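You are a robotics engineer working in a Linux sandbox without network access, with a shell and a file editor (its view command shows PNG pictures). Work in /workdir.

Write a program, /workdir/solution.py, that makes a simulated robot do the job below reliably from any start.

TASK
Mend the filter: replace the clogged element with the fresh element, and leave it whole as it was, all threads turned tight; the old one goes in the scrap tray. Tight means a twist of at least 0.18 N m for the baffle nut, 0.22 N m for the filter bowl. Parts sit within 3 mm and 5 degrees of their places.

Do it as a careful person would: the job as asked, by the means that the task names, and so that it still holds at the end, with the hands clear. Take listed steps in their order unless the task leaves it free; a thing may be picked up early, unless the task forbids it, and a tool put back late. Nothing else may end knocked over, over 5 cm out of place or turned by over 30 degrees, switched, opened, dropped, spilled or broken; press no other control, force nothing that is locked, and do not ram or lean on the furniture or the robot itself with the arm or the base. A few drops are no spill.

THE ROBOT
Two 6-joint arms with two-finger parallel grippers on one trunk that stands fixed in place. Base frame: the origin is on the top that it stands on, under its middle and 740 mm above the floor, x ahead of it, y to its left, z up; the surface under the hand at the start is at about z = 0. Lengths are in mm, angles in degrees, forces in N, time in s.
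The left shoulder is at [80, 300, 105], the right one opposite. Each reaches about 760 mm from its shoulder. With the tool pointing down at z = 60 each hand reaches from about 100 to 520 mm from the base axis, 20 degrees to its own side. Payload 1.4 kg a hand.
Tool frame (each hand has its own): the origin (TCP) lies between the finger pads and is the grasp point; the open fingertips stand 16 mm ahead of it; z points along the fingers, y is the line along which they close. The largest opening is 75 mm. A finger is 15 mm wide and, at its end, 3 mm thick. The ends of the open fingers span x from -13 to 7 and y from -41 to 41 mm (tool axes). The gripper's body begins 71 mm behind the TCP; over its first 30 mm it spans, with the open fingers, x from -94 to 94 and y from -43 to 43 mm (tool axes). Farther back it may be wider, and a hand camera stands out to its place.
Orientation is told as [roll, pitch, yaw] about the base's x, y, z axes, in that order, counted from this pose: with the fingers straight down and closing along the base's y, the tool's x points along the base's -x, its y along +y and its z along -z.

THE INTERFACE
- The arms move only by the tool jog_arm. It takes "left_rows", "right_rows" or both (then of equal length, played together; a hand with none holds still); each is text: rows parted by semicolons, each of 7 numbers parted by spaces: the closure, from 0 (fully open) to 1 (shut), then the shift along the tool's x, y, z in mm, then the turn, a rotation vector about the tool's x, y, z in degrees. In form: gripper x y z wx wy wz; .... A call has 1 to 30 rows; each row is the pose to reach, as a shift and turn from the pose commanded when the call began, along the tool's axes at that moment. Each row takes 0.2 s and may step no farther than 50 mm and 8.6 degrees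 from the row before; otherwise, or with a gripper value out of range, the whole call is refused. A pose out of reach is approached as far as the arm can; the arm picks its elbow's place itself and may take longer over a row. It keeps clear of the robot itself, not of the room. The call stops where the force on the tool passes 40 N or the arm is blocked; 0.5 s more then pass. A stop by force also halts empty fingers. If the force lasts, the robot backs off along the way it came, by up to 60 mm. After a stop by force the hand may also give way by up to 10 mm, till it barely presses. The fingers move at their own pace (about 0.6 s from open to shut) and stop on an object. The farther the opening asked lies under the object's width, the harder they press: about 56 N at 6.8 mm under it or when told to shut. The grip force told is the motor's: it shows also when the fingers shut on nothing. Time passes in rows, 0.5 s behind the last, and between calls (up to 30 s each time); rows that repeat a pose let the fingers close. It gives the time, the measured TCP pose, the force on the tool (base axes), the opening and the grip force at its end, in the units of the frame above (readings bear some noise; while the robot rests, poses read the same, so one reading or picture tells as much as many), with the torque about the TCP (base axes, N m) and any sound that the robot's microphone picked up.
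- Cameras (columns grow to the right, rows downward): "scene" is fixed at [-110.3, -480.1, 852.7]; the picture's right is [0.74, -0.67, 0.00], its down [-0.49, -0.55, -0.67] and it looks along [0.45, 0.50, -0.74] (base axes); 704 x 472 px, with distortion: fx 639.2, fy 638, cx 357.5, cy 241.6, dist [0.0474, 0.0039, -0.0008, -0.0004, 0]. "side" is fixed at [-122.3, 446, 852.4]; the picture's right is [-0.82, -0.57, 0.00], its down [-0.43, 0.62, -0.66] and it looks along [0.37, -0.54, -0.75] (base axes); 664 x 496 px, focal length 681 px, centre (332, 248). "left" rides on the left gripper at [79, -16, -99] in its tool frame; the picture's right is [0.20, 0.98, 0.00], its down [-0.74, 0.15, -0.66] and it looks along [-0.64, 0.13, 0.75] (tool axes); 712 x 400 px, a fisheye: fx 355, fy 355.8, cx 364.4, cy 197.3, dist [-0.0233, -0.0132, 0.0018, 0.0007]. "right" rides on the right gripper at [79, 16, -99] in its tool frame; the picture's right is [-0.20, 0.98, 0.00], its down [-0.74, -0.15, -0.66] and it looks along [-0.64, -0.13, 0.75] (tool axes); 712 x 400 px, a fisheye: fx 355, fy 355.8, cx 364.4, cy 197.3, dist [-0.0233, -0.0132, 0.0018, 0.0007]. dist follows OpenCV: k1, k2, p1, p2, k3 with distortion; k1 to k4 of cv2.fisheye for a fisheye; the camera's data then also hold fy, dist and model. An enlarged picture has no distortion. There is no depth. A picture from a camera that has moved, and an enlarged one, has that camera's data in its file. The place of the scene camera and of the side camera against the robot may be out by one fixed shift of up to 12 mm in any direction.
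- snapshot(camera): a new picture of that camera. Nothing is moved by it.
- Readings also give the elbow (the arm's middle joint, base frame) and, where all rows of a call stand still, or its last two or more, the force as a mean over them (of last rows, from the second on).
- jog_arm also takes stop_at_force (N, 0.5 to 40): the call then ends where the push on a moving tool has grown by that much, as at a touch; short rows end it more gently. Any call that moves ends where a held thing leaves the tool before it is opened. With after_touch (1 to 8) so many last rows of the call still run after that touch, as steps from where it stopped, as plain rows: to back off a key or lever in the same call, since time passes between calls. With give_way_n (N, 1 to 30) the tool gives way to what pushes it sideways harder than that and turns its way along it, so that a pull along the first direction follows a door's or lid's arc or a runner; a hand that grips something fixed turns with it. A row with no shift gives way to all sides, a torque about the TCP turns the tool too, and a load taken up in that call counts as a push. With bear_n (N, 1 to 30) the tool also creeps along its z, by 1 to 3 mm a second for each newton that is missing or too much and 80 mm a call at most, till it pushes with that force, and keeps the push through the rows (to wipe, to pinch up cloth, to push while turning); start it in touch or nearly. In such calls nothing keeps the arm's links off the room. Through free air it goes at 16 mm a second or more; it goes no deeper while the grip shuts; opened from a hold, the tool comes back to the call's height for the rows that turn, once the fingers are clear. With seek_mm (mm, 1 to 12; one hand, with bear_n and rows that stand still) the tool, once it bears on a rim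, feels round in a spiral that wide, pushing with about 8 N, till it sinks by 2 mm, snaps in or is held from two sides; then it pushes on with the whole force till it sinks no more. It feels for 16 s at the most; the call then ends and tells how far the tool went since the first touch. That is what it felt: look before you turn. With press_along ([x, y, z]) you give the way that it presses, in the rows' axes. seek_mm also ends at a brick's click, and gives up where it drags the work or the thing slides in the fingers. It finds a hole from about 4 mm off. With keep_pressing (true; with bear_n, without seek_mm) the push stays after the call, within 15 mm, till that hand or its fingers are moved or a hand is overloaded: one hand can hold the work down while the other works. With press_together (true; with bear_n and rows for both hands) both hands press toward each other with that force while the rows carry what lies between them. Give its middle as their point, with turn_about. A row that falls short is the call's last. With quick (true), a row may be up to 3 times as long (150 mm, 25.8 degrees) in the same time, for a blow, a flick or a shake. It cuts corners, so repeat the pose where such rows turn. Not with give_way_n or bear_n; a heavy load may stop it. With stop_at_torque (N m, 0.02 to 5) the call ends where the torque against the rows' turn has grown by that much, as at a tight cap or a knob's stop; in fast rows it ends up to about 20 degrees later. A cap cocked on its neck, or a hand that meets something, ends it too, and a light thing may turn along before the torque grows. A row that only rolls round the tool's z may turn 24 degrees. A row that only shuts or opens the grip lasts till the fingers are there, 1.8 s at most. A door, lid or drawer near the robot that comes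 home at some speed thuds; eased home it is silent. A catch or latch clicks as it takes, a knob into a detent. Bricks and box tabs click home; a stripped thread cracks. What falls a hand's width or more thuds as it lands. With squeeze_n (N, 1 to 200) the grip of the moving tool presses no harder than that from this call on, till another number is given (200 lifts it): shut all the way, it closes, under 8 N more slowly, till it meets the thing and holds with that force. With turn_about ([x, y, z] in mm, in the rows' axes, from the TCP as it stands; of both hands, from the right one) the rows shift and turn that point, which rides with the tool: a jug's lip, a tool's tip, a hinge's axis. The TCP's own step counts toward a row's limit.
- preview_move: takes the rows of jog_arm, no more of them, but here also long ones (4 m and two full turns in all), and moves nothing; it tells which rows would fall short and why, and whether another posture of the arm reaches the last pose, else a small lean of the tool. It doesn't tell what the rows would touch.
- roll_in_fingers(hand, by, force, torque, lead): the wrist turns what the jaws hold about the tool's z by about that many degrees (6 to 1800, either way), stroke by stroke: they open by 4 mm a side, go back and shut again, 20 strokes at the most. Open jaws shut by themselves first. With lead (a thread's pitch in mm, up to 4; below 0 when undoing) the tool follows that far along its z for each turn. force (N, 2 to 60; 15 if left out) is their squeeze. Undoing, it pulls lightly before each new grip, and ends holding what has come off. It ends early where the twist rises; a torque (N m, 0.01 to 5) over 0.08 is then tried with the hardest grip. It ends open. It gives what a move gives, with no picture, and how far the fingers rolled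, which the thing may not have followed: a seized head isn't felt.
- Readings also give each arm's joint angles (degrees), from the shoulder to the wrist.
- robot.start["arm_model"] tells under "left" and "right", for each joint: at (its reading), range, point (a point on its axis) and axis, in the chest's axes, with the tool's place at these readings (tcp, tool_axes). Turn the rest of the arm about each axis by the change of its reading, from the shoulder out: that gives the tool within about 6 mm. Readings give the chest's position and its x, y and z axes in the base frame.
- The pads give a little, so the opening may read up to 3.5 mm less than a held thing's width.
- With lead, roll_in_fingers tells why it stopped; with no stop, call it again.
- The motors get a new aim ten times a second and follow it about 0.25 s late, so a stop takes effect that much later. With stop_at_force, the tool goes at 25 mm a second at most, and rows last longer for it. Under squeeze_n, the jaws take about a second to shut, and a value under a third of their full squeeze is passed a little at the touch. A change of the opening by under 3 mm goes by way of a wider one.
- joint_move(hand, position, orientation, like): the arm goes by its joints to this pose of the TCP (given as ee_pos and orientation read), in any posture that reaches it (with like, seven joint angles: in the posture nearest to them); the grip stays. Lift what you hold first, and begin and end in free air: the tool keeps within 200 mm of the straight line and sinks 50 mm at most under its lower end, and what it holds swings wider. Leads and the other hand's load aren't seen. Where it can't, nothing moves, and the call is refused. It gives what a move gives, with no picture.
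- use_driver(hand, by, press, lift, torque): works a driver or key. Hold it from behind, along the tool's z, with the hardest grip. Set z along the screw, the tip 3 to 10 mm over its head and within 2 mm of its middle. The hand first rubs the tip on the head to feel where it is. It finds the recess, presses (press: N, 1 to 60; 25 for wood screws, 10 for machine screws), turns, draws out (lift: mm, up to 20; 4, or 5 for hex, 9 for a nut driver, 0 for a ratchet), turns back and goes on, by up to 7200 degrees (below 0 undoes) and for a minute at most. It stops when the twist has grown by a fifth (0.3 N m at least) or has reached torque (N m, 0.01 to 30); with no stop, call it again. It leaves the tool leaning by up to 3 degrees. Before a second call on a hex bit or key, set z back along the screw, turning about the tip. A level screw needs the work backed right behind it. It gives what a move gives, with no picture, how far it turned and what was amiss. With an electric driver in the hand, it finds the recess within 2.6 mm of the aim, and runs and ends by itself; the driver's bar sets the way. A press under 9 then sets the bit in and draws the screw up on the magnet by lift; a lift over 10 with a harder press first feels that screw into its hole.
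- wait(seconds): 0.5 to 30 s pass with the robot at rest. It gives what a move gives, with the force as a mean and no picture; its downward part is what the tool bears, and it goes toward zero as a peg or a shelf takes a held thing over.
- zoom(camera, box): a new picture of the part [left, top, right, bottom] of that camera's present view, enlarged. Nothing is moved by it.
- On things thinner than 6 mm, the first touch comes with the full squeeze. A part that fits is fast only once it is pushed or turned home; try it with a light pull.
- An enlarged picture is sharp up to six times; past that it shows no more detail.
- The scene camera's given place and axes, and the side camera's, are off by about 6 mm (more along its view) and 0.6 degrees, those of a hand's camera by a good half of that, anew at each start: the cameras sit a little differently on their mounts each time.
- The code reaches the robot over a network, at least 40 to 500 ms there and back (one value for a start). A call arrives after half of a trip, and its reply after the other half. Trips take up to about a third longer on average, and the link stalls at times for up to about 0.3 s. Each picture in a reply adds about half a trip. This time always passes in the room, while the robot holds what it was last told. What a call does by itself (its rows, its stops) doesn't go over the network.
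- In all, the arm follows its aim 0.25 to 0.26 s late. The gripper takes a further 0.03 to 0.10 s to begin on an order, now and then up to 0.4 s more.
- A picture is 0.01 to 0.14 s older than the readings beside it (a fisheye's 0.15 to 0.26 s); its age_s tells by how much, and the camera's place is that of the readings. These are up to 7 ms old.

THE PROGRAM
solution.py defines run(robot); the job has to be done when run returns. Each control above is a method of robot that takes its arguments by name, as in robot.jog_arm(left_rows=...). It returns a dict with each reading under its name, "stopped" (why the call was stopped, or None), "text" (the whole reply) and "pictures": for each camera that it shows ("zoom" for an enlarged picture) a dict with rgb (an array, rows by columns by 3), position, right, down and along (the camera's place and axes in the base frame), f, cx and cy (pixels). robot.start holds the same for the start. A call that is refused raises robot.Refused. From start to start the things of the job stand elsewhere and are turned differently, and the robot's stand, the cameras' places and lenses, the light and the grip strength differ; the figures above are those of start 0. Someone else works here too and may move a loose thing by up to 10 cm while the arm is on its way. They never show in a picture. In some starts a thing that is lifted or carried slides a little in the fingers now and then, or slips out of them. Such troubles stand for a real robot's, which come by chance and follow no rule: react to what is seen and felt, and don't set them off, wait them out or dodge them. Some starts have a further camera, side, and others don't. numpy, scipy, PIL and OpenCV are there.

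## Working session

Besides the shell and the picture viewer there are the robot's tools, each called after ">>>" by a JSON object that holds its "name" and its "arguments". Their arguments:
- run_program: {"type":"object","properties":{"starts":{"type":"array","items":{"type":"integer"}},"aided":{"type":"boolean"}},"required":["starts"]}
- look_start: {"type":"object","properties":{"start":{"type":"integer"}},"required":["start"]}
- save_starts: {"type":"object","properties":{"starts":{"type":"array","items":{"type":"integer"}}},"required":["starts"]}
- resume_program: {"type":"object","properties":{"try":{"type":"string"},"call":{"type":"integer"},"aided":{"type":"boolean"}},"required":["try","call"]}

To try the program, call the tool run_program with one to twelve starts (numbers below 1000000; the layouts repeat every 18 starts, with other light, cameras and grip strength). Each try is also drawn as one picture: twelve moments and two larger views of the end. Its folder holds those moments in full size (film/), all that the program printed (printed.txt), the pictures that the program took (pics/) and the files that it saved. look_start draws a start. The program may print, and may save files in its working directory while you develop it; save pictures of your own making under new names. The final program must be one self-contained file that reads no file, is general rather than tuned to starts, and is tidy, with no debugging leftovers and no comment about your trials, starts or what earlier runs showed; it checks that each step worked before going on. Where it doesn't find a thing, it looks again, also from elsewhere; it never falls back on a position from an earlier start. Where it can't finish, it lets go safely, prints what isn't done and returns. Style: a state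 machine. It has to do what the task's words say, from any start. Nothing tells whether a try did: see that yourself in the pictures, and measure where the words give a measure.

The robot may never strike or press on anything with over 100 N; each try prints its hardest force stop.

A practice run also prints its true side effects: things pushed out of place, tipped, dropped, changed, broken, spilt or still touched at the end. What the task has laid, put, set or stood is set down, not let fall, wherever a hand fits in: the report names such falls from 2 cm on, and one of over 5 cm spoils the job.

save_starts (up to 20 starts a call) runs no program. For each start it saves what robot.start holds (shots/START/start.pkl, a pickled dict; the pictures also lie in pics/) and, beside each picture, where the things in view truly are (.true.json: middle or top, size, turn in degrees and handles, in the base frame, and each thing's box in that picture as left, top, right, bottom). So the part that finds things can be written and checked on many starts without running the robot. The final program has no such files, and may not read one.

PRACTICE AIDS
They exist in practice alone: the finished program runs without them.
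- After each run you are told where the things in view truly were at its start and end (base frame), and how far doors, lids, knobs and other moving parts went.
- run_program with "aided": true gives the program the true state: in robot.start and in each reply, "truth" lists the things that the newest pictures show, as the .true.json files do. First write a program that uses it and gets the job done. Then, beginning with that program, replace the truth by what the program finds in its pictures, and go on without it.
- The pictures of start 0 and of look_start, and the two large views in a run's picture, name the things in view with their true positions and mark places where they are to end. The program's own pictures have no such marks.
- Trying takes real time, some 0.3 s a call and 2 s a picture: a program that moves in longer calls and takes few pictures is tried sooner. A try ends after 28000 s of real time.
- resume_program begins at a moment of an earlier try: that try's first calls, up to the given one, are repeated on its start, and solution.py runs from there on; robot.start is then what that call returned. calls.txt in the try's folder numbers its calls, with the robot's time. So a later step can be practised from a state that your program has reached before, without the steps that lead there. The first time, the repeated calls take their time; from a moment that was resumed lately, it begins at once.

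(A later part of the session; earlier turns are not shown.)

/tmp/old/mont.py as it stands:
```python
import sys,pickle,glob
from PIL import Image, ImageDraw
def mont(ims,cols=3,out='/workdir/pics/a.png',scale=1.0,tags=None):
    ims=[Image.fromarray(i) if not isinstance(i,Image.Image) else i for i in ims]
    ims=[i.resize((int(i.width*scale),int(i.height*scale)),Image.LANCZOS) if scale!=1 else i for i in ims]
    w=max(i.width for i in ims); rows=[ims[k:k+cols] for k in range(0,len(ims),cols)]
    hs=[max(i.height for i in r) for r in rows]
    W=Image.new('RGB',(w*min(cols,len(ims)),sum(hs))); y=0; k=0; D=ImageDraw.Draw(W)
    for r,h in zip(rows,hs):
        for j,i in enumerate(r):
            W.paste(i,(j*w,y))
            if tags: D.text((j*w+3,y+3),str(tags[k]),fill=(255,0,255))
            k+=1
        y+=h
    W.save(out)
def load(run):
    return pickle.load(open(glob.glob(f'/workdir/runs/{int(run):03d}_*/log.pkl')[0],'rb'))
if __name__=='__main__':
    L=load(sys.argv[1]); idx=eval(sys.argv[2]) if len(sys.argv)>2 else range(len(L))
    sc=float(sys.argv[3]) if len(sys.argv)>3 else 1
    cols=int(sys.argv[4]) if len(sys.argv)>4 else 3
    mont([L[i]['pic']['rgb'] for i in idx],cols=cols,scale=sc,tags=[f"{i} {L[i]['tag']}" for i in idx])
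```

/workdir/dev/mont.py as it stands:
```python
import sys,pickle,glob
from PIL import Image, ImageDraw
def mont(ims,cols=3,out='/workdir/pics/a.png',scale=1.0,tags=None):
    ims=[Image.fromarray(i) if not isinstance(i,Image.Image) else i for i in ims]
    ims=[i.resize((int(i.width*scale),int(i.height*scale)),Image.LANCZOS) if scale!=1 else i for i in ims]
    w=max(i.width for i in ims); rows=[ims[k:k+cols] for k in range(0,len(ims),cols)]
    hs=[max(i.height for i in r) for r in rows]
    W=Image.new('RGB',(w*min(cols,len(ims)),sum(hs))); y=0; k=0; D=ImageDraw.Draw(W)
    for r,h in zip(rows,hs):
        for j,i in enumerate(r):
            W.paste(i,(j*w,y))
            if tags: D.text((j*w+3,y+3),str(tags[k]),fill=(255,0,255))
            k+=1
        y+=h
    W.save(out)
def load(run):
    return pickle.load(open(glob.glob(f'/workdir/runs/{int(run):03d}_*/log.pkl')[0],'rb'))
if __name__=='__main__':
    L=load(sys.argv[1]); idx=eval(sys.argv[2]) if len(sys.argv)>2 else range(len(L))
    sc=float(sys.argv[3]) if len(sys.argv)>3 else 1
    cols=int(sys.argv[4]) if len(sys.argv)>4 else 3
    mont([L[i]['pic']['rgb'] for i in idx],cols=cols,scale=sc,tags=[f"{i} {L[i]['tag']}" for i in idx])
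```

```bash
cd /workdir/dev/src; sed -n 1,330p 06_*.py
```

```text
# ---------------------------------------------------------------- the job

class State(Enum):
    SURVEY = "find the filter, the scrap tray and the fresh element"
    REMOVE_BOWL = "take the filter bowl off"
    REMOVE_NUT = "take the baffle nut off"
    SCRAP_CLOGGED = "put the clogged element in the scrap tray"
    FIT_FRESH = "put the fresh element in"
    FIT_NUT = "screw the baffle nut on tight"
    FIT_BOWL = "screw the filter bowl on tight"
    CHECK_TRAY = "see that the clogged element is still in the scrap tray"
    DONE = "nothing"


ATTEMPTS = 8
FIRM_SQUEEZE = 50.0
GUARD_FORCE = 20.0
FILTER_BOX = grid([-52, 52], [-78, 78], [0, 20])


def fixed_view(picture):
    return View(picture, camera_frame(picture))


def round_about(hand, target, height, leeway):
    """Poses on all sides of the way down to a target."""
    levels = [hand.within_reach(raised(target, share * height)) for share in (0.8, 0.4)] + [target]
    return np.concatenate([pose(leeway * heading(np.arange(0, 360, 90.0))) @ level for level in levels])


class Job:
    """The state machine. A state that meets a setback is entered again and goes on from where things stand."""

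    def __init__(self, robot):
        self.robot = robot
        self.hands = [Hand(robot, side) for side in ("right", "left")]
        self.scene = Scene(self.hands)
        self.last_grip, self.failures = None, Counter()
        self.dropped_on_filter = None  # a part that was last known to be over the stem
        self.made_room = set()         # pairs of parts of which one was moved out of the other's way
        self.states = {State.SURVEY: self.survey, State.REMOVE_BOWL: self.remove_bowl,
                       State.REMOVE_NUT: self.remove_nut, State.SCRAP_CLOGGED: self.scrap_clogged,
                       State.FIT_FRESH: self.fit_fresh, State.FIT_NUT: self.fit_nut,
                       State.FIT_BOWL: self.fit_bowl, State.CHECK_TRAY: self.check_tray}

    def run(self):
        state, setbacks, last_setback = State.SURVEY, Counter(), None
        while state is not State.DONE and setbacks[state] < ATTEMPTS:
            try:
                if last_setback and state is not State.SURVEY:
                    self.recover(last_setback)
                state, last_setback = self.states[state](), None
            except (Setback, self.robot.Refused) as setback:
                last_setback = setback
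                setbacks[state] += 1
                self.failures[self.last_grip] += 1
                print(f"Setback in '{state.value}': {setback}")
        self.withdraw()
        left = [s.value for s in list(State)[list(State).index(state):-1]]
        print("Not done: " + "; ".join(left) if left else "The filter is mended.")

    # ------------------------------------------------------------ the states

    def survey(self):
        scene = self.scene
        if scene.leaflet.frame is None:
            scene.find_leaflet(map(fixed_view, self.robot.start["pictures"].values()), pose(510 * X), 210, 12)
        for hand in self.hands:
            self.rest(hand, 50)
        views = []
        for hand in self.hands:
            views += self.look_round(hand)
            self.calibrate(hand)
        if views:
            scene.find_leaflet(views, scene.leaflet.frame, 42, 6)
        for thing in (scene.tray, scene.fresh):
            if thing.frame is None:
                self.find(thing)
        return State.REMOVE_BOWL

    def remove_bowl(self):
        self.set_aside(self.scene.bowl)
        return State.REMOVE_NUT

    def remove_nut(self):
        self.set_aside(self.scene.nut)
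        return State.SCRAP_CLOGGED

    def scrap_clogged(self):
        self.scrap(self.scene.clogged)
        return State.FIT_FRESH

    def fit_fresh(self):
        part = self.scene.fresh
        if not part.mounted:
            hand = self.put_on(part)
            self.let_go(hand)
            if not self.sits_on_filter(hand, part):
                self.lose(part)
                raise Setback("the fresh element is not on its seat")
        return State.FIT_NUT

    def fit_nut(self):
        self.screw_on(self.scene.nut)
        return State.FIT_BOWL

    def fit_bowl(self):
        self.screw_on(self.scene.bowl)
        return State.CHECK_TRAY

    def check_tray(self):
        self.scrap(self.scene.clogged)
        return State.DONE

    def free_hands(self):
        """Open the fingers that carry nothing."""
        for hand in self.hands:
            if hand.closure > 0.9 and (not hand.load or hand.load.mounted):
                self.let_go(hand)

    def recover(self, setback):
        """After a setback, free the hands and find whatever has gone astray."""
        self.free_hands()
        if isinstance(setback, Obstacle):
            self.review()
        for thing in (self.scene.tray, *self.scene.parts):
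            if thing.frame is None:
                self.find(thing)

    def withdraw(self):
        steps = [partial(self.park, hand) for hand in self.hands if hand.load and not hand.load.mounted]
        for step in (*steps, self.free_hands, *(partial(self.rest, hand) for hand in self.hands)):
            try:
                step()
            except (Setback, self.robot.Refused) as setback:
                print(f"Setback in withdrawing: {setback}")

    # ------------------------------------------------------------ moving

    def lose(self, part):
        """Note that a part is no longer where it was."""
        over_stem = np.linalg.norm((part.middle - self.scene.on_axis(0))[:2]) < 60
        part.mounted, part.frame, self.dropped_on_filter = False, None, part if over_stem else None

    def check(self, hand, stopped):
        """Raise a setback if a move was stopped or the load has left the fingers."""
        part = hand.load
        if part and (hand.opening < part.width - 6 or "left the tool" in (stopped or "")):
            hand.load = None
            if not part.mounted:
                self.lose(part)
            raise Setback(f"the {part.name} has slipped out of the fingers")
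        if stopped:
            raise Setback(f"the {hand.side} hand was stopped: {stopped}")

    def move(self, hand, tools, **options):
        """Go through poses in free air; a hand that does not get to the last one backs off the way it came."""
        way = np.array([hand.tool, *tools])
        stopped = hand.follow(tools, **options)
        self.check(hand, stopped if "left the tool" in (stopped or "") else None)
        gaps = np.linalg.norm((way - hand.tool)[:, :3, 3], axis=1)
        if stopped or gaps[-1] > 20:
            hand.go(way[np.argmax(gaps < max(gaps.min() + 1, 60))], 10)
            raise Obstacle(f"the {hand.side} hand has stopped {gaps[-1]:.0f} mm short")

    def travel(self, hand, goal, wanted=16.0, then=()):
        """Bring a hand to a pose round whatever is in the way; tells whether there was a way."""
        goal = hand.within_reach(goal)
        way = self.scene.route(hand, goal, wanted, then)
        if way is not None and np.abs(difference(goal, hand.tool)).max() > 3:
            self.move(hand, way)
        return way is not None

    def rest(self, hand, wanted=30.0):
        if np.abs(difference(hand.rest, hand.tool)).max() < 30 or self.travel(hand, hand.rest, wanted):
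            return
        if not any(self.travel(hand, lookout, wanted) for lookout in hand.lookouts) or not self.travel(hand, hand.rest):
            raise Setback(f"the {hand.side} hand finds no way back")

    def use(self, hand):
        """Send the other hand out of the way."""
        for other in self.hands:
            if other is not hand:
                self.rest(other)

    def approach(self, stances, height, opening=None):
        """Bring a hand over the first of some stances that the robot can get down to; gives that stance."""
        for leeway, stance in product((7, 2), stances):
            hand, target = stance.hand, stance.frame @ stance.hold
            self.use(hand)
            if "no clear posture" not in hand.preview(target[None]):
                if opening and abs(hand.opening - opening) > 3:
                    hand.open(opening)
                if self.travel(hand, raised(target, height), then=round_about(hand, target, height, leeway)):
                    return stance
        raise NoWay("no hand can get there")

    def lift(self, hand, height):
        self.move(hand, hand.between(hand.tool, hand.within_reach(raised(hand.tool, height)), 10))

    # ------------------------------------------------------------ looking

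    def look_round(self, hand):
        """From a hand's lookouts, find its fingers, its errors and the things on the table; gives the views."""
        scene = self.scene
        self.use(hand)
        if not hand.find_fingers([hand.zoom(apply(hand.tool, finger_edges(hand.opening)[:, :3] * 1.1))
                                  for lookout in hand.lookouts[::-1] if self.travel(hand, lookout, 40)]):
            raise Setback(f"the {hand.side} camera does not show the fingers")
        views = []
        for view in self.lookout_views(hand):
            if scene.filter.frame is None:
                if not scene.spot(view, scene.filter, GOOD_FIT, whole_filter_edges):
                    continue
                for part in scene.assembly()[1:]:
                    scene.mount(part)
            if scene.correct(hand, view, whole_filter_edges):
                views.append(view)
            for thing in (scene.tray, scene.fresh):
                if thing.frame is None:
                    scene.spot(view, thing)
        return views

    def lookout_views(self, hand):
        self.use(hand)
        return (hand.snapshot() for lookout in hand.lookouts if self.travel(hand, lookout, 40))

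    def look_down_at(self, hand, point, back, aside=0):
        """Bring a hand's camera to look down at a point; tells whether it could."""
        azimuth = hand.azimuth(point)
        viewpoint = hand.within_reach(tool_pose(point - back * heading(azimuth + aside / 2), azimuth + aside))
        self.use(hand)
        return self.scene.clearance(hand, viewpoint[None], FULL_OPENING)[0] > 20 and self.travel(hand, viewpoint, 30)

    def hover_over(self, point):
        """Bring the handier camera over a point on the table; gives that hand, or None."""
        hands = sorted(self.hands, key=lambda hand: abs(np.linalg.norm(point - hand.chain.base) - 300))
        return next((hand for hand in hands if self.look_down_at(hand, point * [1, 1, 0] + 130 * Z, 60)), None)

    def calibrate(self, hand):
        """Look at the filter closely and from several sides."""
        if self.scene.filter.frame is None:
            raise Setback("the filter is not to be seen")
        seen = [self.take_bearings(hand, whole_filter_edges) for back, aside in ((130, 0), (85, -50), (85, 50))
                if self.look_down_at(hand, self.scene.on_axis(150), back, aside)]
        if not any(seen):
            raise Setback(f"the {hand.side} hand does not see the filter")

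    def take_bearings(self, hand, edges=None):
        margin = 1 + np.sqrt(hand.tool_spread().diagonal()[:2].max()) / 15
        return self.scene.correct(hand, hand.zoom(apply(self.scene.filter.frame, FILTER_BOX * margin)), edges)

    def sits_on_filter(self, hand, part):
        """Tell whether a hand that is by the filter sees a part on it."""
        view = hand.zoom(apply(self.scene.filter.frame, np.r_[FILTER_BOX, part.skin() + part.seat * Z]))
        self.scene.correct(hand, view)
        level = self.scene.level_on_filter(view, part)
        return level is not None and level < part.seat + 12

    def close_view(self, hand, point, size):
        return hand.zoom(point + grid([-size, size], [-size, size], [-20, 30]))

    def look_at(self, hand, thing):
        """Look for a thing where it should be; tells whether it still is there, and finds it if not."""
        scene, before, place = self.scene, thing.frame, thing.middle
        view = self.close_view(hand, place, 1.5 * thing.blob.radius + 20)
        if scene.confirm(view, thing):
            scene.ruled_out[thing].clear()
            return True
        thing.frame = None
        if scene.spot(view, thing) or scene.spot(hand.snapshot(), thing):
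            return np.abs(difference(thing.frame, before)).max() < 10
        scene.ruled_out[thing].append(place * [1, 1, 0])
        self.find(thing)
        return False

    def wide_views(self):
        for hand in self.hands:
            yield from self.lookout_views(hand)
        for hand in self.hands:
            self.rest(hand)
        for camera in self.robot.start["pictures"].keys() - {"left", "right"}:
            yield fixed_view(self.robot.snapshot(camera=camera)["pictures"][camera])

    def review(self):
        """See where the loose parts are now."""
        unseen, views = self.scene.loose_parts(), self.wide_views()
        while unseen and (view := next(views, None)):
            unseen = [part for part in unseen if not self.scene.spot(view, part)]

    def find(self, thing):
        """Search for a thing: on the filter, in wide views, then closely wherever they show a patch like it."""
        scene, patches = self.scene, []
        if thing is self.dropped_on_filter:
            hand = min(self.hands, key=lambda hand: np.linalg.norm(hand.tool[:3, 3] - scene.on_axis(0)))
            if self.look_down_at(hand, scene.on_axis(160), 70) and self.sits_on_filter(hand, thing):
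                thing.backed_off = thing.thread.whole if thing.thread else 0.0
                scene.mount(thing)
                return
        for view in self.wide_views():
            if scene.spot(view, thing):
                return
            patches += enumerate(scene.patches(view, thing)[:3])
        seen = []
        for _, patch in sorted(patches, key=lambda ranked_patch: ranked_patch[0]):
            if len(seen) < 8 and all(np.linalg.norm(patch - other) > 40 for other in seen):
                seen.append(patch)
                hand = self.hover_over(patch)
                if hand and scene.spot(self.close_view(hand, patch + 20 * Z, 80), thing, GOOD_FIT + 0.05):
                    return
        scene.ruled_out[thing].clear()
        raise Setback(f"the {thing.name} is not to be seen")

    # ------------------------------------------------------------ taking and placing

    def grips(self, part, destination):
        """The ways to take a part up, best first; those that do not serve at its destination count for less."""
        scene, stances = self.scene, []
        if part.fallen:
            return ranked(stance for hand in self.hands for stance in scene.fallen_stances(hand, part))
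        foot = part.frame[:3, 3]
        for hand, tilt in product(self.hands, TILTS):
            hold = part.hold(tilt)
            here = scene.stances(hand, part, hold, foot)
            there = here and scene.stances(hand, part, hold, destination)
            reach = np.linalg.norm([foot, destination] - hand.chain.base, axis=1).mean()
            penalty = 0.09 * abs(tilt) + 0.008 * reach + 3 * self.failures[part, hand, tilt] + (0 if there else 9)
            ceiling = min(there[0].merit, ROOMY) if there else ROOMY
            stances += [stance._replace(merit=min(stance.merit, ceiling) + 0.01 * stance.merit - penalty)
                        for stance in here]
```

```bash
cd /workdir/dev/src; sed -n 331,600p 06_*.py
```

```text
        return ranked(stances)

    def reach_for(self, part, destination):
        """Bring a hand's open fingers over a part; gives the stance."""
        stance = self.approach(self.grips(part, destination), part.lift, part.opening)
        self.last_grip = part, stance.hand, round(tilt_of(stance.hold))
        return stance

    def descend_on(self, hand, part, grasp):
        self.move(hand, hand.between(hand.tool, hand.within_reach(raised(grasp, 0.7 * part.lift)), 10))
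        self.move(hand, hand.between(hand.tool, grasp, 5), stop_at_force=GUARD_FORCE)

    def grip(self, hand, part, grasp, squeeze):
        """Shut the fingers on a part that they are round."""
        hand.settle(grasp, 2.5 if part.mounted else 1.5)
        hand.close(squeeze)
        if abs(hand.opening - (part.waist[1] if part.fallen else part.width)) > 3.5:
            raise Setback(f"the grip on the {part.name} is {hand.opening:.0f} mm wide")
        across = hand.tool[:3, 1]
        hand.take(part, pose(across * (across @ (hand.tool - part.frame)[:3, 3])) @ part.frame)

    def grip_mounted(self, part, destination):
        """Grip a part that is on the filter; gives the stance."""
        self.scene.mount(part)
        stance = self.reach_for(part, destination)
        hand, grasp = stance.hand, stance.frame @ stance.hold
        if not self.take_bearings(hand):
            raise Setback(f"the {hand.side} hand does not see the filter")
        self.descend_on(hand, part, grasp)
        self.take_bearings(hand)
        self.grip(hand, part, grasp, part.squeeze)
        return stance

    def pick_up(self, part, destination):
        """Take a part from the table, unless it is found not to be where it was."""
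        stance, before = self.reach_for(part, destination), part.frame
        hand = stance.hand
        if self.look_at(hand, part):
            part.frame = part.frame @ np.linalg.inv(before) @ stance.frame
            grasp = part.frame @ stance.hold
            way = round_about(hand, grasp, part.lift, 2)
            if hand.passes(way) == len(way):
                self.descend_on(hand, part, grasp)
                self.grip(hand, part, grasp, part.squeeze)
                self.lift(hand, 40)
                self.scene.gauge(hand)

    def fetch(self, part, destination):
        """Get a part into a hand, with a hold that serves at its destination; gives the hand."""
        for _ in range(12):
            hand = self.scene.holder(part)
            if part.mounted:
                self.lift_off(self.grip_mounted(part, destination).hand)
            elif not hand:
                try:
                    self.pick_up(part, destination)
                except NoWay:
                    if not self.make_room(part):
                        self.scene.ruled_out[part].append(part.middle * [1, 1, 0])
                        self.lose(part)
                        raise
            elif abs(excess_tilt(hand.hold)) > 8 or not self.scene.stances(hand, part, hand.hold, destination):
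                self.park(hand)
            else:
                return hand
        raise Setback(f"no hand can carry the {part.name} to its place")

    def lift_off(self, hand):
        """Lift a loose part clear of the filter."""
        part = hand.load
        part.mounted = False
        for _ in range(3):
            if part.frame[2, 3] > part.clear - 3:
                return
            self.lift(hand, part.clear - part.frame[2, 3] + 1)
            self.scene.gauge(hand)

    def lower(self, hand, frame):
        """Bring the load down until it rests at about a pose; gives how much higher it rests."""
        part = hand.load
        near = raised(frame, 4) @ hand.hold
        self.move(hand, hand.between(hand.tool, near, 8), stop_at_force=GUARD_FORCE)
        hand.settle(near, 1.0)
        self.check(hand, hand.jog(np.zeros((10, 6)), **hand.bear(4)))
        return part.frame[2, 3] - frame[2, 3]

    def let_go(self, hand):
        """Open the fingers and draw them up clear of what they held."""
        part = hand.load
        hand.open(hand.gape)
        if part and part.mounted:
            self.scene.mount(part)
        self.lift(hand, part.lift if part else 45)

    def set_down(self, hand, frame):
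        part = hand.load
        self.scene.gauge(hand)
        if self.lower(hand, frame) > 9:
            self.lift(hand, 40)
            raise Obstacle(f"something lies under the {part.name}")
        self.let_go(hand)
        part.frame = upright(frame[:3, 3] * [1, 1, 0])
        self.look_at(hand, part)

    def park(self, hand):
        """Set the load down as nearly upright as the fingers can lean; it rights itself when let go."""
        leaning = pose(axes=rotation(excess_tilt(hand.hold) * Y))
        leaning = raised(leaning, -apply(leaning, hand.load.skin())[:, 2].min())
        stances = self.scene.parking(hand, leaning @ hand.hold)
        self.set_down(hand, self.approach(stances, 35).frame @ leaning)

    def make_room(self, part):
        """Move a near neighbour away from a part that no hand can get at; tells whether there was one."""
        gaps = {other: np.linalg.norm(other.middle - part.middle) for other in self.scene.loose_parts()
                if other is not part and (other, part) not in self.made_room}
        other = min(gaps, key=gaps.get, default=None)
        if other is None or gaps[other] > 200:
            return False
        self.pick_up(other, other.frame[:3, 3] * [1, 1, 0])
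        if hand := self.scene.holder(other):
            self.made_room.add((other, part))
            self.park(hand)
        return True

    def scrap(self, part):
        """Put a part in the scrap tray, unless a close look shows that it is there."""
        scene = self.scene
        for _ in range(5):
            if scene.in_tray(part):
                hand = self.hover_over(part.middle)
                if hand and self.look_at(hand, scene.tray) and self.look_at(hand, part) and scene.in_tray(part):
                    return
            else:
                hand = self.fetch(part, scene.tray_floor())
                stance = self.approach(scene.stances(hand, part, hand.hold, scene.tray_floor()), 60)
                if self.look_at(hand, scene.tray):
                    self.set_down(hand, upright(scene.tray_floor(), yaw_of(stance.frame)))
        raise Setback(f"the {part.name} is not in the scrap tray")

    def put_on(self, part):
        """Bring a part down over the stem until it rests on its seat or on its thread; gives the hand."""
        scene, seat = self.scene, self.scene.on_axis(part.seat)
        hand = self.fetch(part, seat)
        home = self.approach(scene.stances(hand, part, hand.hold, seat), part.clear - part.seat).frame
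        if not self.take_bearings(hand):
            self.park(hand)
            raise Setback(f"the {hand.side} hand does not see the filter")
        scene.gauge(hand)
        hand.settle(hand.within_reach(raised(home, part.clear - part.seat) @ hand.hold), 1.5)
        part.backed_off = part.thread.whole if part.thread else 0.0
        if self.lower(hand, raised(home, part.level - part.seat)) > (7 if part.thread else 11):
            self.lift_off(hand)
            raise Setback(f"the {part.name} does not go down on the filter")
        part.mounted = True
        return hand

    # ------------------------------------------------------------ threads

    def turn(self, hand, yaw, step=7.9, **options):
        """Turn the gripped part along its thread until the tool has a yaw; gives why it stopped, or None."""
        part, start = hand.load, hand.yaw
        turns = np.linspace(0, yaw - start, int(np.ceil(abs(yaw - start) / step)) + 1)[1:]
        rises = np.outer(turns / 360 * part.thread.pitch, Z)
        tools = displacement(np.c_[rises, np.outer(turns, Z)], self.scene.on_axis(0)) @ hand.tool
        stopped = hand.follow(tools, quick=step > 8, **options)
        part.backed_off += hand.yaw - start
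        self.check(hand, None)
        return stopped

    def regrip(self, hand, hold, yaw, squeeze, look):
        """Let go of a part on the filter, swing round it and grip it again."""
        part = hand.load
        hand.open(part.opening)
        self.scene.mount(part)
        grasps = upright(part.frame[:3, 3], np.linspace(hand.yaw, yaw, int(abs(yaw - hand.yaw) / 22) + 2)[1:]) @ hold
        self.check(hand, hand.follow(grasps, hold=2, quick=True))
        if look:
            self.take_bearings(hand)
        self.grip(hand, part, grasps[-1], squeeze)

    def comes_up(self, hand):
        """Pull lightly at the gripped part; tells whether it follows."""
        before = hand.tool[2, 3]
        self.check(hand, hand.go(raised(hand.tool, 12), 5, hold=2))
        if hand.tool[2, 3] - before > 3.5:
            return True
        self.check(hand, hand.go(raised(hand.tool, -12), 10))
        return False

    def set_aside(self, part):
        hand = self.unscrew(part) if part.mounted else self.scene.holder(part)
        if hand:
            self.park(hand)

    def unscrew(self, part):
        """Turn a part back stroke by stroke until it comes off; gives the hand."""
        _, hand, _, hold = self.grip_mounted(part, self.scene.on_axis(part.seat))
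        low, high, _ = self.scene.stroke(hand, part, hold)
        blocked = False
        for count in range(int(2 * part.thread.whole / (high - low))):
            nearly_off = part.backed_off > 0.9 * part.thread.whole
            if (nearly_off or blocked) and self.comes_up(hand):
                self.lift_off(hand)
                return hand
            if count:
                self.regrip(hand, hold, low, part.squeeze, count % 6 == 0)
            if count or nearly_off:
                blocked = self.turn(hand, high, 15, stop_at_torque=0.25)
            else:
                self.check(hand, self.turn(hand, high))
        raise Setback(f"the {part.name} does not come off")

    def screw_on(self, part):
        """Set a part on its thread, run it down stroke by stroke and tighten it."""
        scene, whole = self.scene, part.thread.whole
        hand = self.grip_mounted(part, scene.on_axis(part.seat)).hand if part.mounted else self.put_on(part)
        hold = part.hold(tilt_of(hand.hold))
        low, high, _ = scene.stroke(hand, part, hold)
        if part.backed_off > whole - 90:
            if hand.yaw < low + 40:
                self.regrip(hand, hold, high, part.squeeze, False)
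            self.check(hand, self.turn(hand, low, **hand.bear(4)))
            if self.comes_up(hand):
                self.lift_off(hand)
                raise Setback(f"the thread of the {part.name} has not caught")
        frictions = [0.0]
        for count in range(int(2 * whole / (high - low))):
            self.regrip(hand, hold, high, part.squeeze, count % 6 == 0)
            near = part.backed_off < high - low + 120
            if not self.turn(hand, low, 7.9 if near else 15, stop_at_torque=0.1 if near else 0.2):
                frictions.append(hand.twist)
            elif self.tighten(hand, hold, min((low + high) / 2 + 40, high), np.median(frictions)):
                jammed = part.backed_off > whole / 3
                self.let_go(hand)
                if jammed:
                    self.unscrew(part)
                    raise Setback(f"the {part.name} has jammed short of its seat")
                return
        raise Setback(f"the {part.name} does not come tight")

    def tighten(self, hand, hold, yaw, friction):
        """Turn a seated part on in small steps; tells whether the twist has risen to what is wanted."""
        part = hand.load
        self.regrip(hand, hold, yaw, FIRM_SQUEEZE, False)
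        twists = []
        for _ in range(24):
            self.check(hand, self.turn(hand, hand.yaw - 3.5, hold=3))
            twists.append(hand.twist - max(friction, 0.0))
            wanted = max(part.thread.torque, np.mean(twists[:2]) + 0.12)
            if np.mean(twists[-2:]) > wanted or twists[-1] > wanted + 0.08:
                return True
        return False


def run(robot):
    Job(robot).run()
```

```bash
cd /workdir; ls; ls -d */046* 046* 2>/dev/null | head -20; cat dev/sl.sh dev/t63.py dev/trace.py dev/res251.py
```

```text
dev
pics
runs
shots
solution.py
start0
runs/046_start300
runs/046_start301
runs/046_start302
runs/046_start303
runs/046_start304
runs/046_start305
runs/046_start306
runs/046_start307
runs/046_start308
runs/046_start309
runs/046_start310
runs/046_start311
#!/bin/bash
# sl.sh RUN START from to : compact log lines between two call numbers
awk -v a=${3:-0} -v b=${4:-99999} '{n=$1; if($1=="LAID"||$1=="!"||$1=="pv"||$1=="miss"||$1=="sound"||$1=="SETBACK")n=$2; if($1=="==")n=$3; if(n+0>=a&&n+0<=b)print}' /workdir/runs/$(printf %03d $1)_start$2/log.txt | sed -E 's/ +/ /g; s/\[ /[/g; s/; the commanded.*//' | grep -vE " (turn|let_go) " | cut -c1-${5:-190}
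import sys,cv2,json,numpy as np
from mont import mont
d=sys.argv[1]; ims=[];tags=[]
for n in sys.argv[2:]:
    f=f'/workdir/runs/{d}/{n}.png'; im=cv2.imread(f)[...,::-1]; s=430/im.shape[0]; ims.append(np.ascontiguousarray(cv2.resize(im,None,fx=s,fy=s,interpolation=cv2.INTER_AREA))); tags.append(n)
    try: j=json.load(open(f[:-4]+'.json')); print(n,j['position'],j['along'])
    except Exception: pass
mont(ims,cols=3,tags=tags)


# ---- development only
import pickle, time, traceback
np.set_printoptions(suppress=True, precision=1, linewidth=220)
def say(*a):
    with open('log.txt','a') as f: print(*a,file=f)
_print=print
class Spy:
    """records pictures and the truth"""
    def __init__(s,robot):
        s.robot=robot; s.start=robot.start; s.Refused=robot.Refused; s.last=robot.start; s.shots=[]; s.n=0; s.truth={}; s.note(robot.start); s.job=None; s.prof={}; s.t0=time.time(); s.stack=[]
    def note(s,r):
        for t in r.get('truth',[]):
            if 'centre' in t: s.truth[t['name']]=t
    def __getattr__(s,name):
        def call(**kw):
            t=time.time(); r=getattr(s.robot,name)(**kw); s.n+=1; s.note(r); k=(name,any(h.load is not None for h in s.job.hands),s.stack[0][:5] if s.stack else ''); s.prof[k]=s.prof.get(k,0)+np.array([1,time.time()-t,r.get('clock',s.last['clock'])-s.last['clock']])
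            if 'right_ee_pos' in r: s.last=r
            if name in('snapshot','zoom'):
                p=dict(r['pictures']['zoom' if name=='zoom' else kw['camera']]); p['png']=cv2.imencode('.png',p.pop('rgb'))[1]; J=s.job
                s.shots.append(dict(n=s.n,cam=kw['camera'],pic=p,stack=list(s.stack),truth=dict(s.truth),hands={h.side:dict(tool=h.tool,mount=h.mount,errors=h.errors.copy(),spread=h.spread.copy(),reading=h.reading,opening=h.opening,hold=h.hold,load=h.load and h.load.name) for h in J.hands},frames={t.name:t.frame for t in J.scene.things}))
            elif name=='preview_move':
                if 'fall short' in r['text']: say('     pv',s.n,r['text'].split('(')[1][:150])
            elif r.get('stopped'): say('     !',s.n,r['stopped'][:110])
            extra=[l for l in r.get('text','').split('\n') if 'sound' in l or 'hear' in l or ('out of reach' in l and name=='jog_arm')]
            if extra: say('     sound',s.n,[l[-110:] for l in extra])
            return r
        return call
    def save(s): pickle.dump(dict(shots=s.shots),open('log.pkl','wb'))
def run(robot):
    spy=Spy(robot); J=spy.job=Job(spy); S=J.scene; t0=time.process_time()
    def rel(name):
        t=spy.truth.get(name); F=spy.F
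        return None if t is None or F is None else '%s t%s'%(np.array(t['centre'],float)-F,t.get('tilt'))
    spy.F=np.array([*spy.truth['filter bowl']['centre'][:2],0.]) if 'filter bowl' in spy.truth else None
    def mine(t):
        return None if t.frame is None or S.filter.frame is None else '%s t%.0f'%(apply(t.frame,[getattr(t,'height',0)/2*Z])[0]-S.on_axis(0),slant(t.frame))
    def hs(h):
        p=h.tool[:3,3]-(S.on_axis(0) if S.filter.frame is not None else 0)
        return '%s%s y%.0f l%.0f w%.1f F%s Mz%.2f'%(h.side[0].upper(),p,wrapped(yaw_of(h.tool)),180-slant(h.tool),h.opening,np.array(spy.last[h.side+'_ft_force']).round().astype(int),h.twist)
    def brief(v):
        if isinstance(v,Thing): return v.name.split()[v.name[:2] in('fi','ba','sc') and ' ' in v.name]
        if isinstance(v,(bool,np.bool_,str)): return str(v)[:30]
        if isinstance(v,(int,float)): return '%.1f'%v
        if isinstance(v,Fit): return 'q%.2f n%d'%(v.quality,v.count)
        return ''
    fits=[]; fe=fit_edges
    def fit(*a,**k):
        f=fe(*a,**k); fits.append(f); return f
    globals()['fit_edges']=fit
    def wrap(o,name):
        f=getattr(o,name)
        def g(*a,**k):
            spy.stack.append(name); h=next((x for x in a if isinstance(x,Hand)),o if isinstance(o,Hand) else None); th=next((x for x in a if isinstance(x,Thing)),h and h.load); before=h and h.tool; hold=h and h.hold; del fits[:]; out='!'
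            try:
                out=f(*a,**k); return out
            finally:
                spy.stack.pop(); line=[spy.n,'%.0fs'%spy.last['clock'],name,brief(th),brief(out)]
                if name=='approach' and out!='!': line+=[out.hand.side,'tilt %.0f aside %.0f merit %.0f rank %d'%(tilt_of(out.hold),wrapped(bearing(out.frame[:3,0])-out.hand.azimuth(out.frame[:3,3])),out.merit,[x is out for x in a[0]].index(True))]
                if name=='find_fingers': line+=[h.mount[:3,3]]
                elif h: line+=[hs(h)]
                if name=='correct': line+=['d',difference(h.tool,before)]
                if name in('gauge','grip') and h.load: line+=['hold',h.hold[:3,3],'%.0f %.0f'%tuple(np.degrees(h.hold[:2,2]))]
                if name in('correct','gauge','look_at','spot') and fits: line+=[brief(fits[-1])]
                if name in('gauge','look_at','spot') and th: line+=['me',mine(th),'true',rel(th.name)]
                if name=='turn' and th: line+=['b%.0f g%.0f'%(th.backed_off,spy.last[h.side+'_gripper_force'])]
                say(*line)
        setattr(o,name,g)
    for n in 'approach look_at find grip lift lower turn comes_up tighten let_go'.split(): wrap(J,n)
    for n in 'correct gauge spot'.split(): wrap(S,n)
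    for h in J.hands: wrap(h,'find_fingers')
    mv=J.move
    def move(h,tools,**k):
        try: mv(h,tools,**k)
        finally:
            d=difference(h.tool,tools[-1])
            if np.abs(d[:3]).max()>7 or np.abs(d[3:]).max()>4: say('     miss',spy.n,spy.stack[-1],d,[k for k in spy.last if k[:4] not in('left','righ','ches') and k not in('clock','text','stopped','truth','pictures')])
    J.move=move
    for k,f in list(J.states.items()):
        def w(k=k,f=f):
            say('==',k.name,spy.n,'cpu %.0f'%(time.process_time()-t0)); spy.stack=[k.name]
            try: return f()
            except (Setback,spy.Refused) as e: say('SETBACK',spy.n,e); raise
        J.states[k]=w
    try: J.run()
    except Exception: say(traceback.format_exc()); _print('CRASH')
    finally: say('END',spy.n,spy.last['clock'],time.ctime(spy.t0),time.ctime()); spy.save()


STATE={'hands': {'right': {'mount': [[-0.20139498894328398, -0.738749380795006, -0.6431869174691981, 81.89277789985101], [0.9795090601708502, -0.15093047541442195, -0.13334913810892648, 12.524380371995164], [0.0014350859735545664, -0.6568632612394844, 0.7540083531116064, -101.55632838668029], [0.0, 0.0, 0.0, 1.0]], 'errors': [0.14131729113654048, 0.0881453909998365, -0.1570684424654961, -1.5608251683765801, -1.025136520982815, 0.12153013035635288, -9.15544810200472, -9.540448371456035, -0.05941738862369975, 2.1931731768483818e-05, -2.520512012065018e-05, -1.2628957541672919e-08, -3.604986007115007e-07, -1.3402813296915723e-05, 6.352699727559995e-06], 'spread': [[2.250950461970943, -0.03649727906019551, 0.4855962599083866, -0.46026696521999166, 0.15826855517018204, 2.2407615838005768, 8.221890755460407, -9.034380319229285, 1.9837519238045869, 3.45424417064032e-05, -5.87580869715034e-05, 1.4641691839991967e-06, -1.91879333936884e-06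, -4.507665947962567e-06, -5.097245555163543e-06], [-0.03649727906008077, 2.5676517243571824, -2.8536632160097026, 0.4093089291143041, -0.07855550740348125, -0.043506805658208525, -8.159614159721649, -7.2472003647057335, 1.3550758421610445, -1.571554237335714e-05, 2.1689143895369214e-05, 6.762404609536921e-05, 5.992000162409767e-06, -4.685005878706251e-06, -8.904823260541587e-07], [0.4855962599082857, -2.8536632160095503, 6.28269347106678, -3.5184373333694063, 0.02010336329116926, 0.5097761016100819, 11.967717973741777, 6.800279799843262, 12.073489042473533, 0.0001004920234077657, 3.476297079235734e-05, -6.80811048485343e-05, 1.8950063723644667e-06, -5.5335953180012e-06, 2.3661766421840553e-06], [-0.4602669652200744, 0.40930892911419303, -3.5184373333693566, 3.200259138216156, 0.008579237767295585, -0.47498607809809007, -3.6009572478730076, 0.4098177563448335, -13.210046021117925, -8.186741634402231e-05, -5.396583096943728e-05, 7.116055370498745e-07, -3.8610593463831776e-07, 3.563365237252467e-06, -1.6754338399863166e-06], [0.15826855517020988, -0.07855550740348569, 0.02010336329117568, 0.00857923776729333, 0.29084824375489227, 0.17177343689304317, -0.1475332480051261, 0.28874543997583185, -0.2168794381667647, 8.940897368282246e-07, -1.090357361207253e-06, -1.2933637559827328e-06, 3.47624793468972e-06, 1.6875849054986808e-06, 2.4715184348463964e-07], [2.2407615838005386, -0.0435068056583236, 0.5097761016101653, -0.47498607809798854, 0.17177343689301333, 2.2866765924161214, 8.143794021054061, -8.942465964278549, 2.0596575682827813, 3.351853670077456e-05, -5.86702696277496e-05, 1.2217094988345204e-06, -2.1084629269689915e-06, -4.475198221683188e-06, 6.775741835313172e-06], [8.221890755459407, -8.15961415972221, 11.967717973742843, -3.6009572478730902, -0.14753324800521936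, 8.143794021053214, 61.26776486614685, -10.46181473028307, 7.997097643088539, 6.171515692681364e-05, -0.00026356603354986944, -0.0002200444284614998, -4.474049530340342e-06, -1.9579695597733473e-05, -2.1635605016640166e-05], [-9.034380319229, -7.247200364705542, 6.800279799843489, 0.4098177563442477, 0.2887454399759589, -8.942465964278423, -10.461814730285706, 61.35706060613828, -9.393131917021714, -6.917007159888659e-05, 5.209283950919077e-05, -0.0002076841359490569, 1.2980191688974402e-05, 1.1627120489921243e-05, 1.8786982127373785e-05], [1.9837519238048162, 1.355075842161826, 12.073489042472799, -13.210046021117758, -0.216879438166759, 2.059657568283095, 7.9970976430867475, -9.3931319170243, 60.590327683815985, 0.00035230833665812105, 0.0002683921879493261, -8.635959835483164e-05, 4.551663212838068e-05, -4.572353412140134e-05, 5.615069205737227e-06], [3.45424417064115e-05, -1.571554237336409e-05, 0.00010049202340776161, -8.186741634401194e-05, 8.940897368259153e-07, 3.351853670078135e-05, 6.17151569268719e-05, -6.917007159888663e-05, 0.00035230833665807345, 0.4899999934211919, 7.247274834052061e-10, -4.3002901393036455e-10, 2.556579963115987e-10, 5.634342411479671e-10, -6.410808646693391e-11], [-5.8758086971500994e-05, 2.1689143895370884e-05, 3.476297079236883e-05, -5.396583096945112e-05, -1.0903573612090486e-06, -5.867026962774714e-05, -0.00026356603354988256, 5.20928395091677e-05, 0.00026839218794937454, 7.247274834042022e-10, 0.48999999399187527, 3.358255529288994e-10, -5.227668346846853e-10, -2.629365299392308e-10, -1.592605361430673e-11], [1.4641691840054669e-06, 6.762404609536834e-05, -6.808110484853243e-05, 7.116055370508197e-07, -1.29336375598352e-06, 1.221709498840192e-06, -0.00022004442846147121, -0.00020768413594906526, -8.635959835482823e-05, -4.3002901393072934e-10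, 3.358255529294188e-10, 0.4899999928526948, 2.9801713679884515e-10, 8.317611746095896e-11, -7.261281071561741e-11], [-1.9187933393697246e-06, 5.992000162410009e-06, 1.89500637236794e-06, -3.861059346419749e-07, 3.476247934689599e-06, -2.1084629269697183e-06, -4.4740495303468496e-06, 1.298019168897388e-05, 4.551663212839677e-05, 2.5565799631144553e-10, -5.227668346848304e-10, 2.980171367988288e-10, 0.03999999958561164, 1.0944621194678742e-10, 3.66341315146846e-11], [-4.507665947963051e-06, -4.685005878704912e-06, -5.5335953180004405e-06, 3.5633652372504694e-06, 1.6875849054988865e-06, -4.475198221683413e-06, -1.9579695597741523e-05, 1.162712048991809e-05, -4.5723534121393486e-05, 5.634342411478853e-10, -2.629365299393192e-10, 8.317611746082943e-11, 1.0944621194677966e-10, 0.03999999970362431, 1.0830865217585385e-11], [-5.097245555163052e-06, -8.904823260541032e-07, 2.366176642184927e-06, -1.6754338399871346e-06, 2.471518434843459e-07, 6.775741835313611e-06, -2.1635605016638966e-05, 1.878698212737176e-05, 5.615069205740672e-06, -6.410808646702198e-11, -1.5926053614271877e-11, -7.261281071564637e-11, 3.663413151469817e-11, 1.083086521760322e-11, 0.039999999290978694]], 'gain': [1.4675076084102134, 1.359888538819137, 1.223216811108219]}, 'left': {'mount': [[0.2043700893507847, -0.7394423030351055, -0.6414498788376938, 79.04536829820903], [0.9788929416785878, 0.15356504474316882, 0.13485690848032092, -13.702481166623556], [-0.0012146236426722385, -0.6554714772704973, 0.7552189531349425, -100.67285488000275], [0.0, 0.0, 0.0, 1.0]], 'errors': [-1.030634778414966, 1.246935926634422, -1.9919483056606033, 3.472787313686102, 1.4199840565487751, 0.29991676574026377, -7.335488883665481, -6.818645254012819, -4.815968721083672, 0.01913811066664477, 0.02351082218112002, 0.01164158069344102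, 0.006640992802983013, -0.005323719160447502, 0.0012137214794529113], 'spread': [[1.37776038175833, -1.139385756750763, 1.2748186454336825, -0.121519536451563, 0.04351197215999467, 1.359127883531417, 9.982696981052241, 0.610347947963996, -1.3692618025505308, 0.003131990955137867, -0.0020695135468496322, 0.0015058383536539401, -0.0007722082713967743, -0.0005038905968267518, 0.00047086220403994917], [-1.1393857567507035, 2.3904557373668296, -2.537233048006704, 0.19326230925437327, -0.0012895042573766446, -1.1532390788575995, -11.575997101859647, 4.312166311968169, 3.514574411731437, -0.0012756855321944852, 0.0030291786841056376, -0.0016550844399573891, -0.0005430109586648702, 0.0005357564048198033, 0.0006068159728713999], [1.2748186454337662, -2.5372330480067173, 15.100499877238809, -12.512101097164633, -0.06090964955134122, 1.2921703202829709, 7.739539839237464, 3.7341008025874762, 50.031183643550435, 0.003920594197394824, -0.004352979601890584, 0.002501519372316926, -3.21466725407815e-05, -0.0025252270432458523, -0.0008518366651138318], [-0.12151953645170635, 0.1932623092543977, -12.512101097164672, 12.277151561010605, 0.06451686646990307, -0.12555348779092543, 3.905156024854125, -8.023113566510672, -53.01121783073705, -0.0028124180242064473, 0.0010929058154902935, -0.0005441945630161947, -0.00033486094859977607, 0.0015748633629202751, 0.00028850778458907526], [0.04351197216003856, -0.0012895042574378734, -0.06090964955133184, 0.06451686646995637, 0.050984315830640115, 0.049117579710607824, 0.09819989474015242, -0.02300396558871446, -0.25910114100582127, -0.00015990834674962822, -6.89582256023993e-05, 0.0001899402834757934, -0.0006241949150178227, 0.0007368524016423972, 0.00010410703588478314], [1.359127883531427, -1.153239078857673, 1.2921703202829102, -0.12555348779079123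, 0.04911757971056379, 1.3815418055310316, 9.885904837271518, 0.4849167659164199, -1.3759716653155178, 0.002829902232993036, -0.001877458068237436, 0.0014876059112937951, -0.000669634904101531, -0.0005624877326517573, -0.000431243863885654], [9.982696981051873, -11.575997101859453, 7.739539839237012, 3.9051560248543984, 0.09819989473974894, 9.885904837271058, 83.24008277952294, -10.060955130714706, -36.579272105059154, 0.006677771899380571, -0.01772738667176772, 0.01174457068294277, -0.003330655965022994, -0.005641981696294092, 0.0006841045878730295], [0.6103479479639781, 4.3121663119684275, 3.7341008025869784, -8.023113566510464, -0.023003965588612993, 0.48491676591641214, -10.06095513071686, 23.360903625683857, 42.250532504428406, 0.009602661175747143, -0.00862626548094338, -0.0027252555888033925, -0.0008426046874423563, -0.0009066904927007791, 0.0025947131572199023], [-1.369261802549576, 3.514574411730989, 50.03118364355058, -53.0112178307367, -0.2591011410054772, -1.375971665314574, -36.579272105056106, 42.25053250442815, 238.60131771237332, 0.008906307384014437, -0.0015099306464195336, -0.011711163248166906, -0.0032690781820556535, -0.006886632603355445, -5.758834853866347e-05], [0.003131990955137964, -0.0012756855321949011, 0.003920594197395087, -0.002812418024206354, -0.00015990834674973158, 0.002829902232993188, 0.006677771899382295, 0.009602661175747448, 0.008906307384012442, 0.4898222445535739, 9.316507817007218e-07, -7.731709787799863e-06, -2.312903194675236e-06, 1.7786828985977657e-05, -2.6198902193284475e-06], [-0.002069513546849313, 0.0030291786841055873, -0.0043529796018904636, 0.0010929058154902358, -6.89582256023676e-05, -0.0018774580682371534, -0.01772738667176705, -0.008626265480942526, -0.0015099306464192211, 9.316507816840996e-07, 0.48982725353242595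, 9.700132883809359e-07, -1.901856116739033e-05, 1.8938202210619509e-06, -1.680193341989028e-05], [0.0015058383536536543, -0.0016550844399575218, 0.0025015193723168907, -0.0005441945630162411, 0.00018994028347566348, 0.0014876059112934844, 0.011744570682942029, -0.0027252555888039377, -0.01171116324816781, -7.731709787789481e-06, 9.700132883787774e-07, 0.4898410930844914, 6.999425437157063e-06, 1.4371717647148032e-05, 8.029581874614966e-07], [-0.0007722082713967648, -0.0005430109586648627, -3.214667254078968e-05, -0.0003348609485997795, -0.0006241949150178096, -0.0006696349041015221, -0.0033306559650230667, -0.0008426046874423239, -0.003269078182055525, -2.312903194675983e-06, -1.901856116739049e-05, 6.999425437159069e-06, 0.03998996778889455, 2.1211514904272135e-07, -1.3554782030886922e-06], [-0.0005038905968267112, 0.0005357564048198583, -0.0025252270432458888, 0.0015748633629202968, 0.0007368524016424282, -0.0005624877326517147, -0.005641981696294122, -0.0009066904927006762, -0.006886632603355235, 1.778682898597588e-05, 1.8938202210610867e-06, 1.4371717647149184e-05, 2.1211514904301728e-07, 0.03998661570840696, -1.4360038178518183e-06], [0.0004708622040399906, 0.0006068159728713997, -0.0008518366651138517, 0.0002885077845890965, 0.00010410703588479466, -0.00043124386388561733, 0.0006841045878730762, 0.0025947131572200246, -5.7588348538672267e-05, -2.619890219330855e-06, -1.6801933419890237e-05, 8.029581874625809e-07, -1.3554782030886524e-06, -1.4360038178518467e-06, 0.03998615319050674]], 'gain': [1.1693575487298278, 1.0845107016750708, 0.9642029610567256]}}, 'frames': {'filter': [[0.9996311860607385, -0.02715680126231652, 0.0, 274.63796324956354], [0.02715680126231652, 0.9996311860607385, 0.0, -63.214504568671956], [0.0, 0.0, 1.0, 0.0], [0.0, 0.0, 0.0, 1.0]], 'scrap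 tray': [[0.9996147014393436, -0.02775695707984244, 0.0, 278.5651719886667], [0.02775695707984244, 0.9996147014393436, 0.0, 155.42402605575285], [0.0, 0.0, 1.0000000000000002, 0.0], [0.0, 0.0, 0.0, 1.0]], 'leaflet': [[0.9990482215818579, 0.043619387365336, 0.0, 607.3007063184654], [-0.04361938736533601, 0.9990482215818579, 0.0, -99.80892743450696], [0.0, 0.0, 1.0000000000000002, 0.0], [0.0, 0.0, 0.0, 1.0]], 'filter bowl': None, 'baffle nut': [[1.0, 0.0, 0.0, 274.63796324956354], [0.0, 1.0, 0.0, -63.214504568671956], [0.0, 0.0, 1.0, 90.0], [0.0, 0.0, 0.0, 1.0]], 'clogged element': [[1.0, 0.0, 0.0, 274.63796324956354], [0.0, 1.0, 0.0, -63.214504568671956], [0.0, 0.0, 1.0, 50.0], [0.0, 0.0, 0.0, 1.0]], 'fresh element': [[0.9999998616816834, 0.0005259625596724401, 0.0, 137.3646199388033], [-0.0005259625596724401, 0.9999998616816834, 0.0, -266.8373769389424], [0.0, 0.0, 1.0, 0.0], [0.0, 0.0, 0.0, 1.0]], 'mast': [[1.0, 0.0, 0.0, 0.0], [0.0, 1.0, 0.0, 0.0], [0.0, 0.0, 1.0, 0.0], [0.0, 0.0, 0.0, 1.0]], 'shoulder': [[1.0, 0.0, 0.0, 60.1], [0.0, 1.0, 0.0, 300.0], [0.0, 0.0, 1.0, 0.0], [0.0, 0.0, 0.0, 1.0]]}}
_init=Job.__init__
def _resumed(self,robot):
    st=dict(robot.start); st.setdefault('pictures',{}); st['pictures']=dict(st['pictures'])
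    for c in('left','right','scene','side'): st['pictures'][c]=robot.robot.snapshot(camera=c)['pictures'][c]
    st.setdefault('arm_model',{'left': {'at': [0.4, 25.67, 0.0, 75.95, 79.57, 89.72, 0.53], 'range': [[-148.0, 173.0], [-88.0, 118.0], [0.0, 0.0], [2.0, 175.0], [-88.0, 88.0], [2.0, 178.0], [-118.0, 118.0]], 'point': [[60.0, 300.0, -40.9], [80.0, 299.8, 0.0], [80.0, 299.8, 0.0], [194.3, 299.0, 238.0], [446.4, 297.3, 247.4], [484.4, 297.1, 172.6], [444.1, 297.2, 138.1]], 'axis': [[0.0, 0.0, -1.0], [0.0069, 1.0, 0.0], [0.0, 0.0, 0.0], [0.0069, 1.0, 0.0], [0.0069, 1.0, 0.0], [0.9998, -0.0069, -0.0207], [0.0207, 0.0048, 0.9998]], 'slides': [False, False, False, False, False, False, False], 'tcp': [397.4, 296.4, 8.1], 'tool_axes': [[-0.9998, -0.0023, 0.0207], [-0.0024, 1.0, -0.0047], [-0.0207, -0.0048, -0.9998]]}, 'right': {'at': [0.37, 26.6, 0.0, 73.1, 82.26, 89.61, 0.48], 'range': [[-148.0, 173.0], [-88.0, 118.0], [0.0, 0.0], [2.0, 175.0], [-88.0, 88.0], [2.0, 178.0], [-118.0, 118.0]], 'point': [[60.0, -300.0, -40.9], [80.0, -299.8, 0.0], [80.0, -299.8, 0.0], [198.2, -299.1, 236.1], [449.8, -297.5, 253.9], [486.8, -297.3, 178.6], [446.1, -297.3, 144.7]], 'axis': [[0.0, 0.0, 1.0], [-0.0064, 1.0, 0.0], [0.0, 0.0, 0.0], [-0.0064, 1.0, 0.0], [-0.0064, 1.0, 0.0], [-0.9994, -0.0064, 0.0342], [-0.0343, 0.0066, -0.9994]], 'slides': [False, False, False, False, False, False, False], 'tcp': [397.6, -296.3, 15.3], 'tool_axes': [[-0.9994, 0.0021, 0.0343], [0.0023, 1.0, 0.0065], [-0.0343, 0.0066, -0.9994]]}}); robot.start=st
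    _init(self,robot); S=self.scene
    for h in self.hands:
        d=STATE['hands'][h.side]; h.mount=np.array(d['mount']); h.errors=np.array(d['errors']); h.spread=np.array(d['spread']); h.gains=[np.array(d['gain'])]*3; h.locate()
    for t in S.things:
        if t.name not in('shoulder','mast'): f=STATE['frames'][t.name]; t.frame=None if f is None else np.array(f)
    S.bowl.mounted=False; robot.truth.setdefault('filter bowl',dict(centre=[280,-60,0])); robot.start_F=np.array([280.,-60,0])
    def survey(): robot.F=robot.start_F; self.recover(None); return State.REMOVE_BOWL
    self.states[State.SURVEY]=survey
Job.__init__=_resumed
```

```bash
cd /workdir/runs/046_start304; ls; ls pics | wc -l; cat printed.txt | head -20; head -3 calls.txt | cut -c1-300; awk '$1+0>=335 && $1+0<=365' calls.txt | cut -c1-330
```

```text
calls.txt
film
film.png
pics
printed.txt
solution.py
114
Setback in 'screw the filter bowl on tight': the right hand has stopped 31 mm short
Setback in 'screw the filter bowl on tight': the right hand has stopped 28 mm short
Setback in 'screw the filter bowl on tight': the right hand has stopped 42 mm short
Setback in 'screw the filter bowl on tight': no hand can get there
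Setback in 'screw the filter bowl on tight': no hand can get there
Setback in 'screw the filter bowl on tight': no hand can get there
Setback in 'screw the filter bowl on tight': no hand can get there
Setback in 'screw the filter bowl on tight': no hand can get there
Setback in withdrawing: the right hand has stopped 69 mm short
Not done: screw the filter bowl on tight; see that the clogged element is still in the scrap tray
1 1.6 s preview_move
2 5.8 s jog_arm
3 5.9 s preview_move
335 571.2 s jog_arm
336 571.9 s preview_move
337 572.9 s jog_arm
338 573.0 s preview_move
339 576.5 s jog_arm
340 576.6 s zoom
341 576.8 s preview_move
342 578.2 s jog_arm
343 581.4 s jog_arm
344 583.0 s jog_arm
345 584.6 s jog_arm
346 584.6 s zoom
347 584.9 s preview_move
348 585.0 s preview_move
349 588.9 s jog_arm
350 590.9 s jog_arm
351 591.0 s preview_move
352 591.1 s preview_move
353 593.0 s jog_arm
354 594.6 s jog_arm
355 594.7 s preview_move
356 594.9 s preview_move
357 596.8 s jog_arm
358 596.9 s zoom
359 597.1 s zoom
360 599.0 s jog_arm
361 600.1 s jog_arm
362 603.6 s jog_arm
363 605.2 s jog_arm
364 605.3 s preview_move
365 605.4 s preview_move
```

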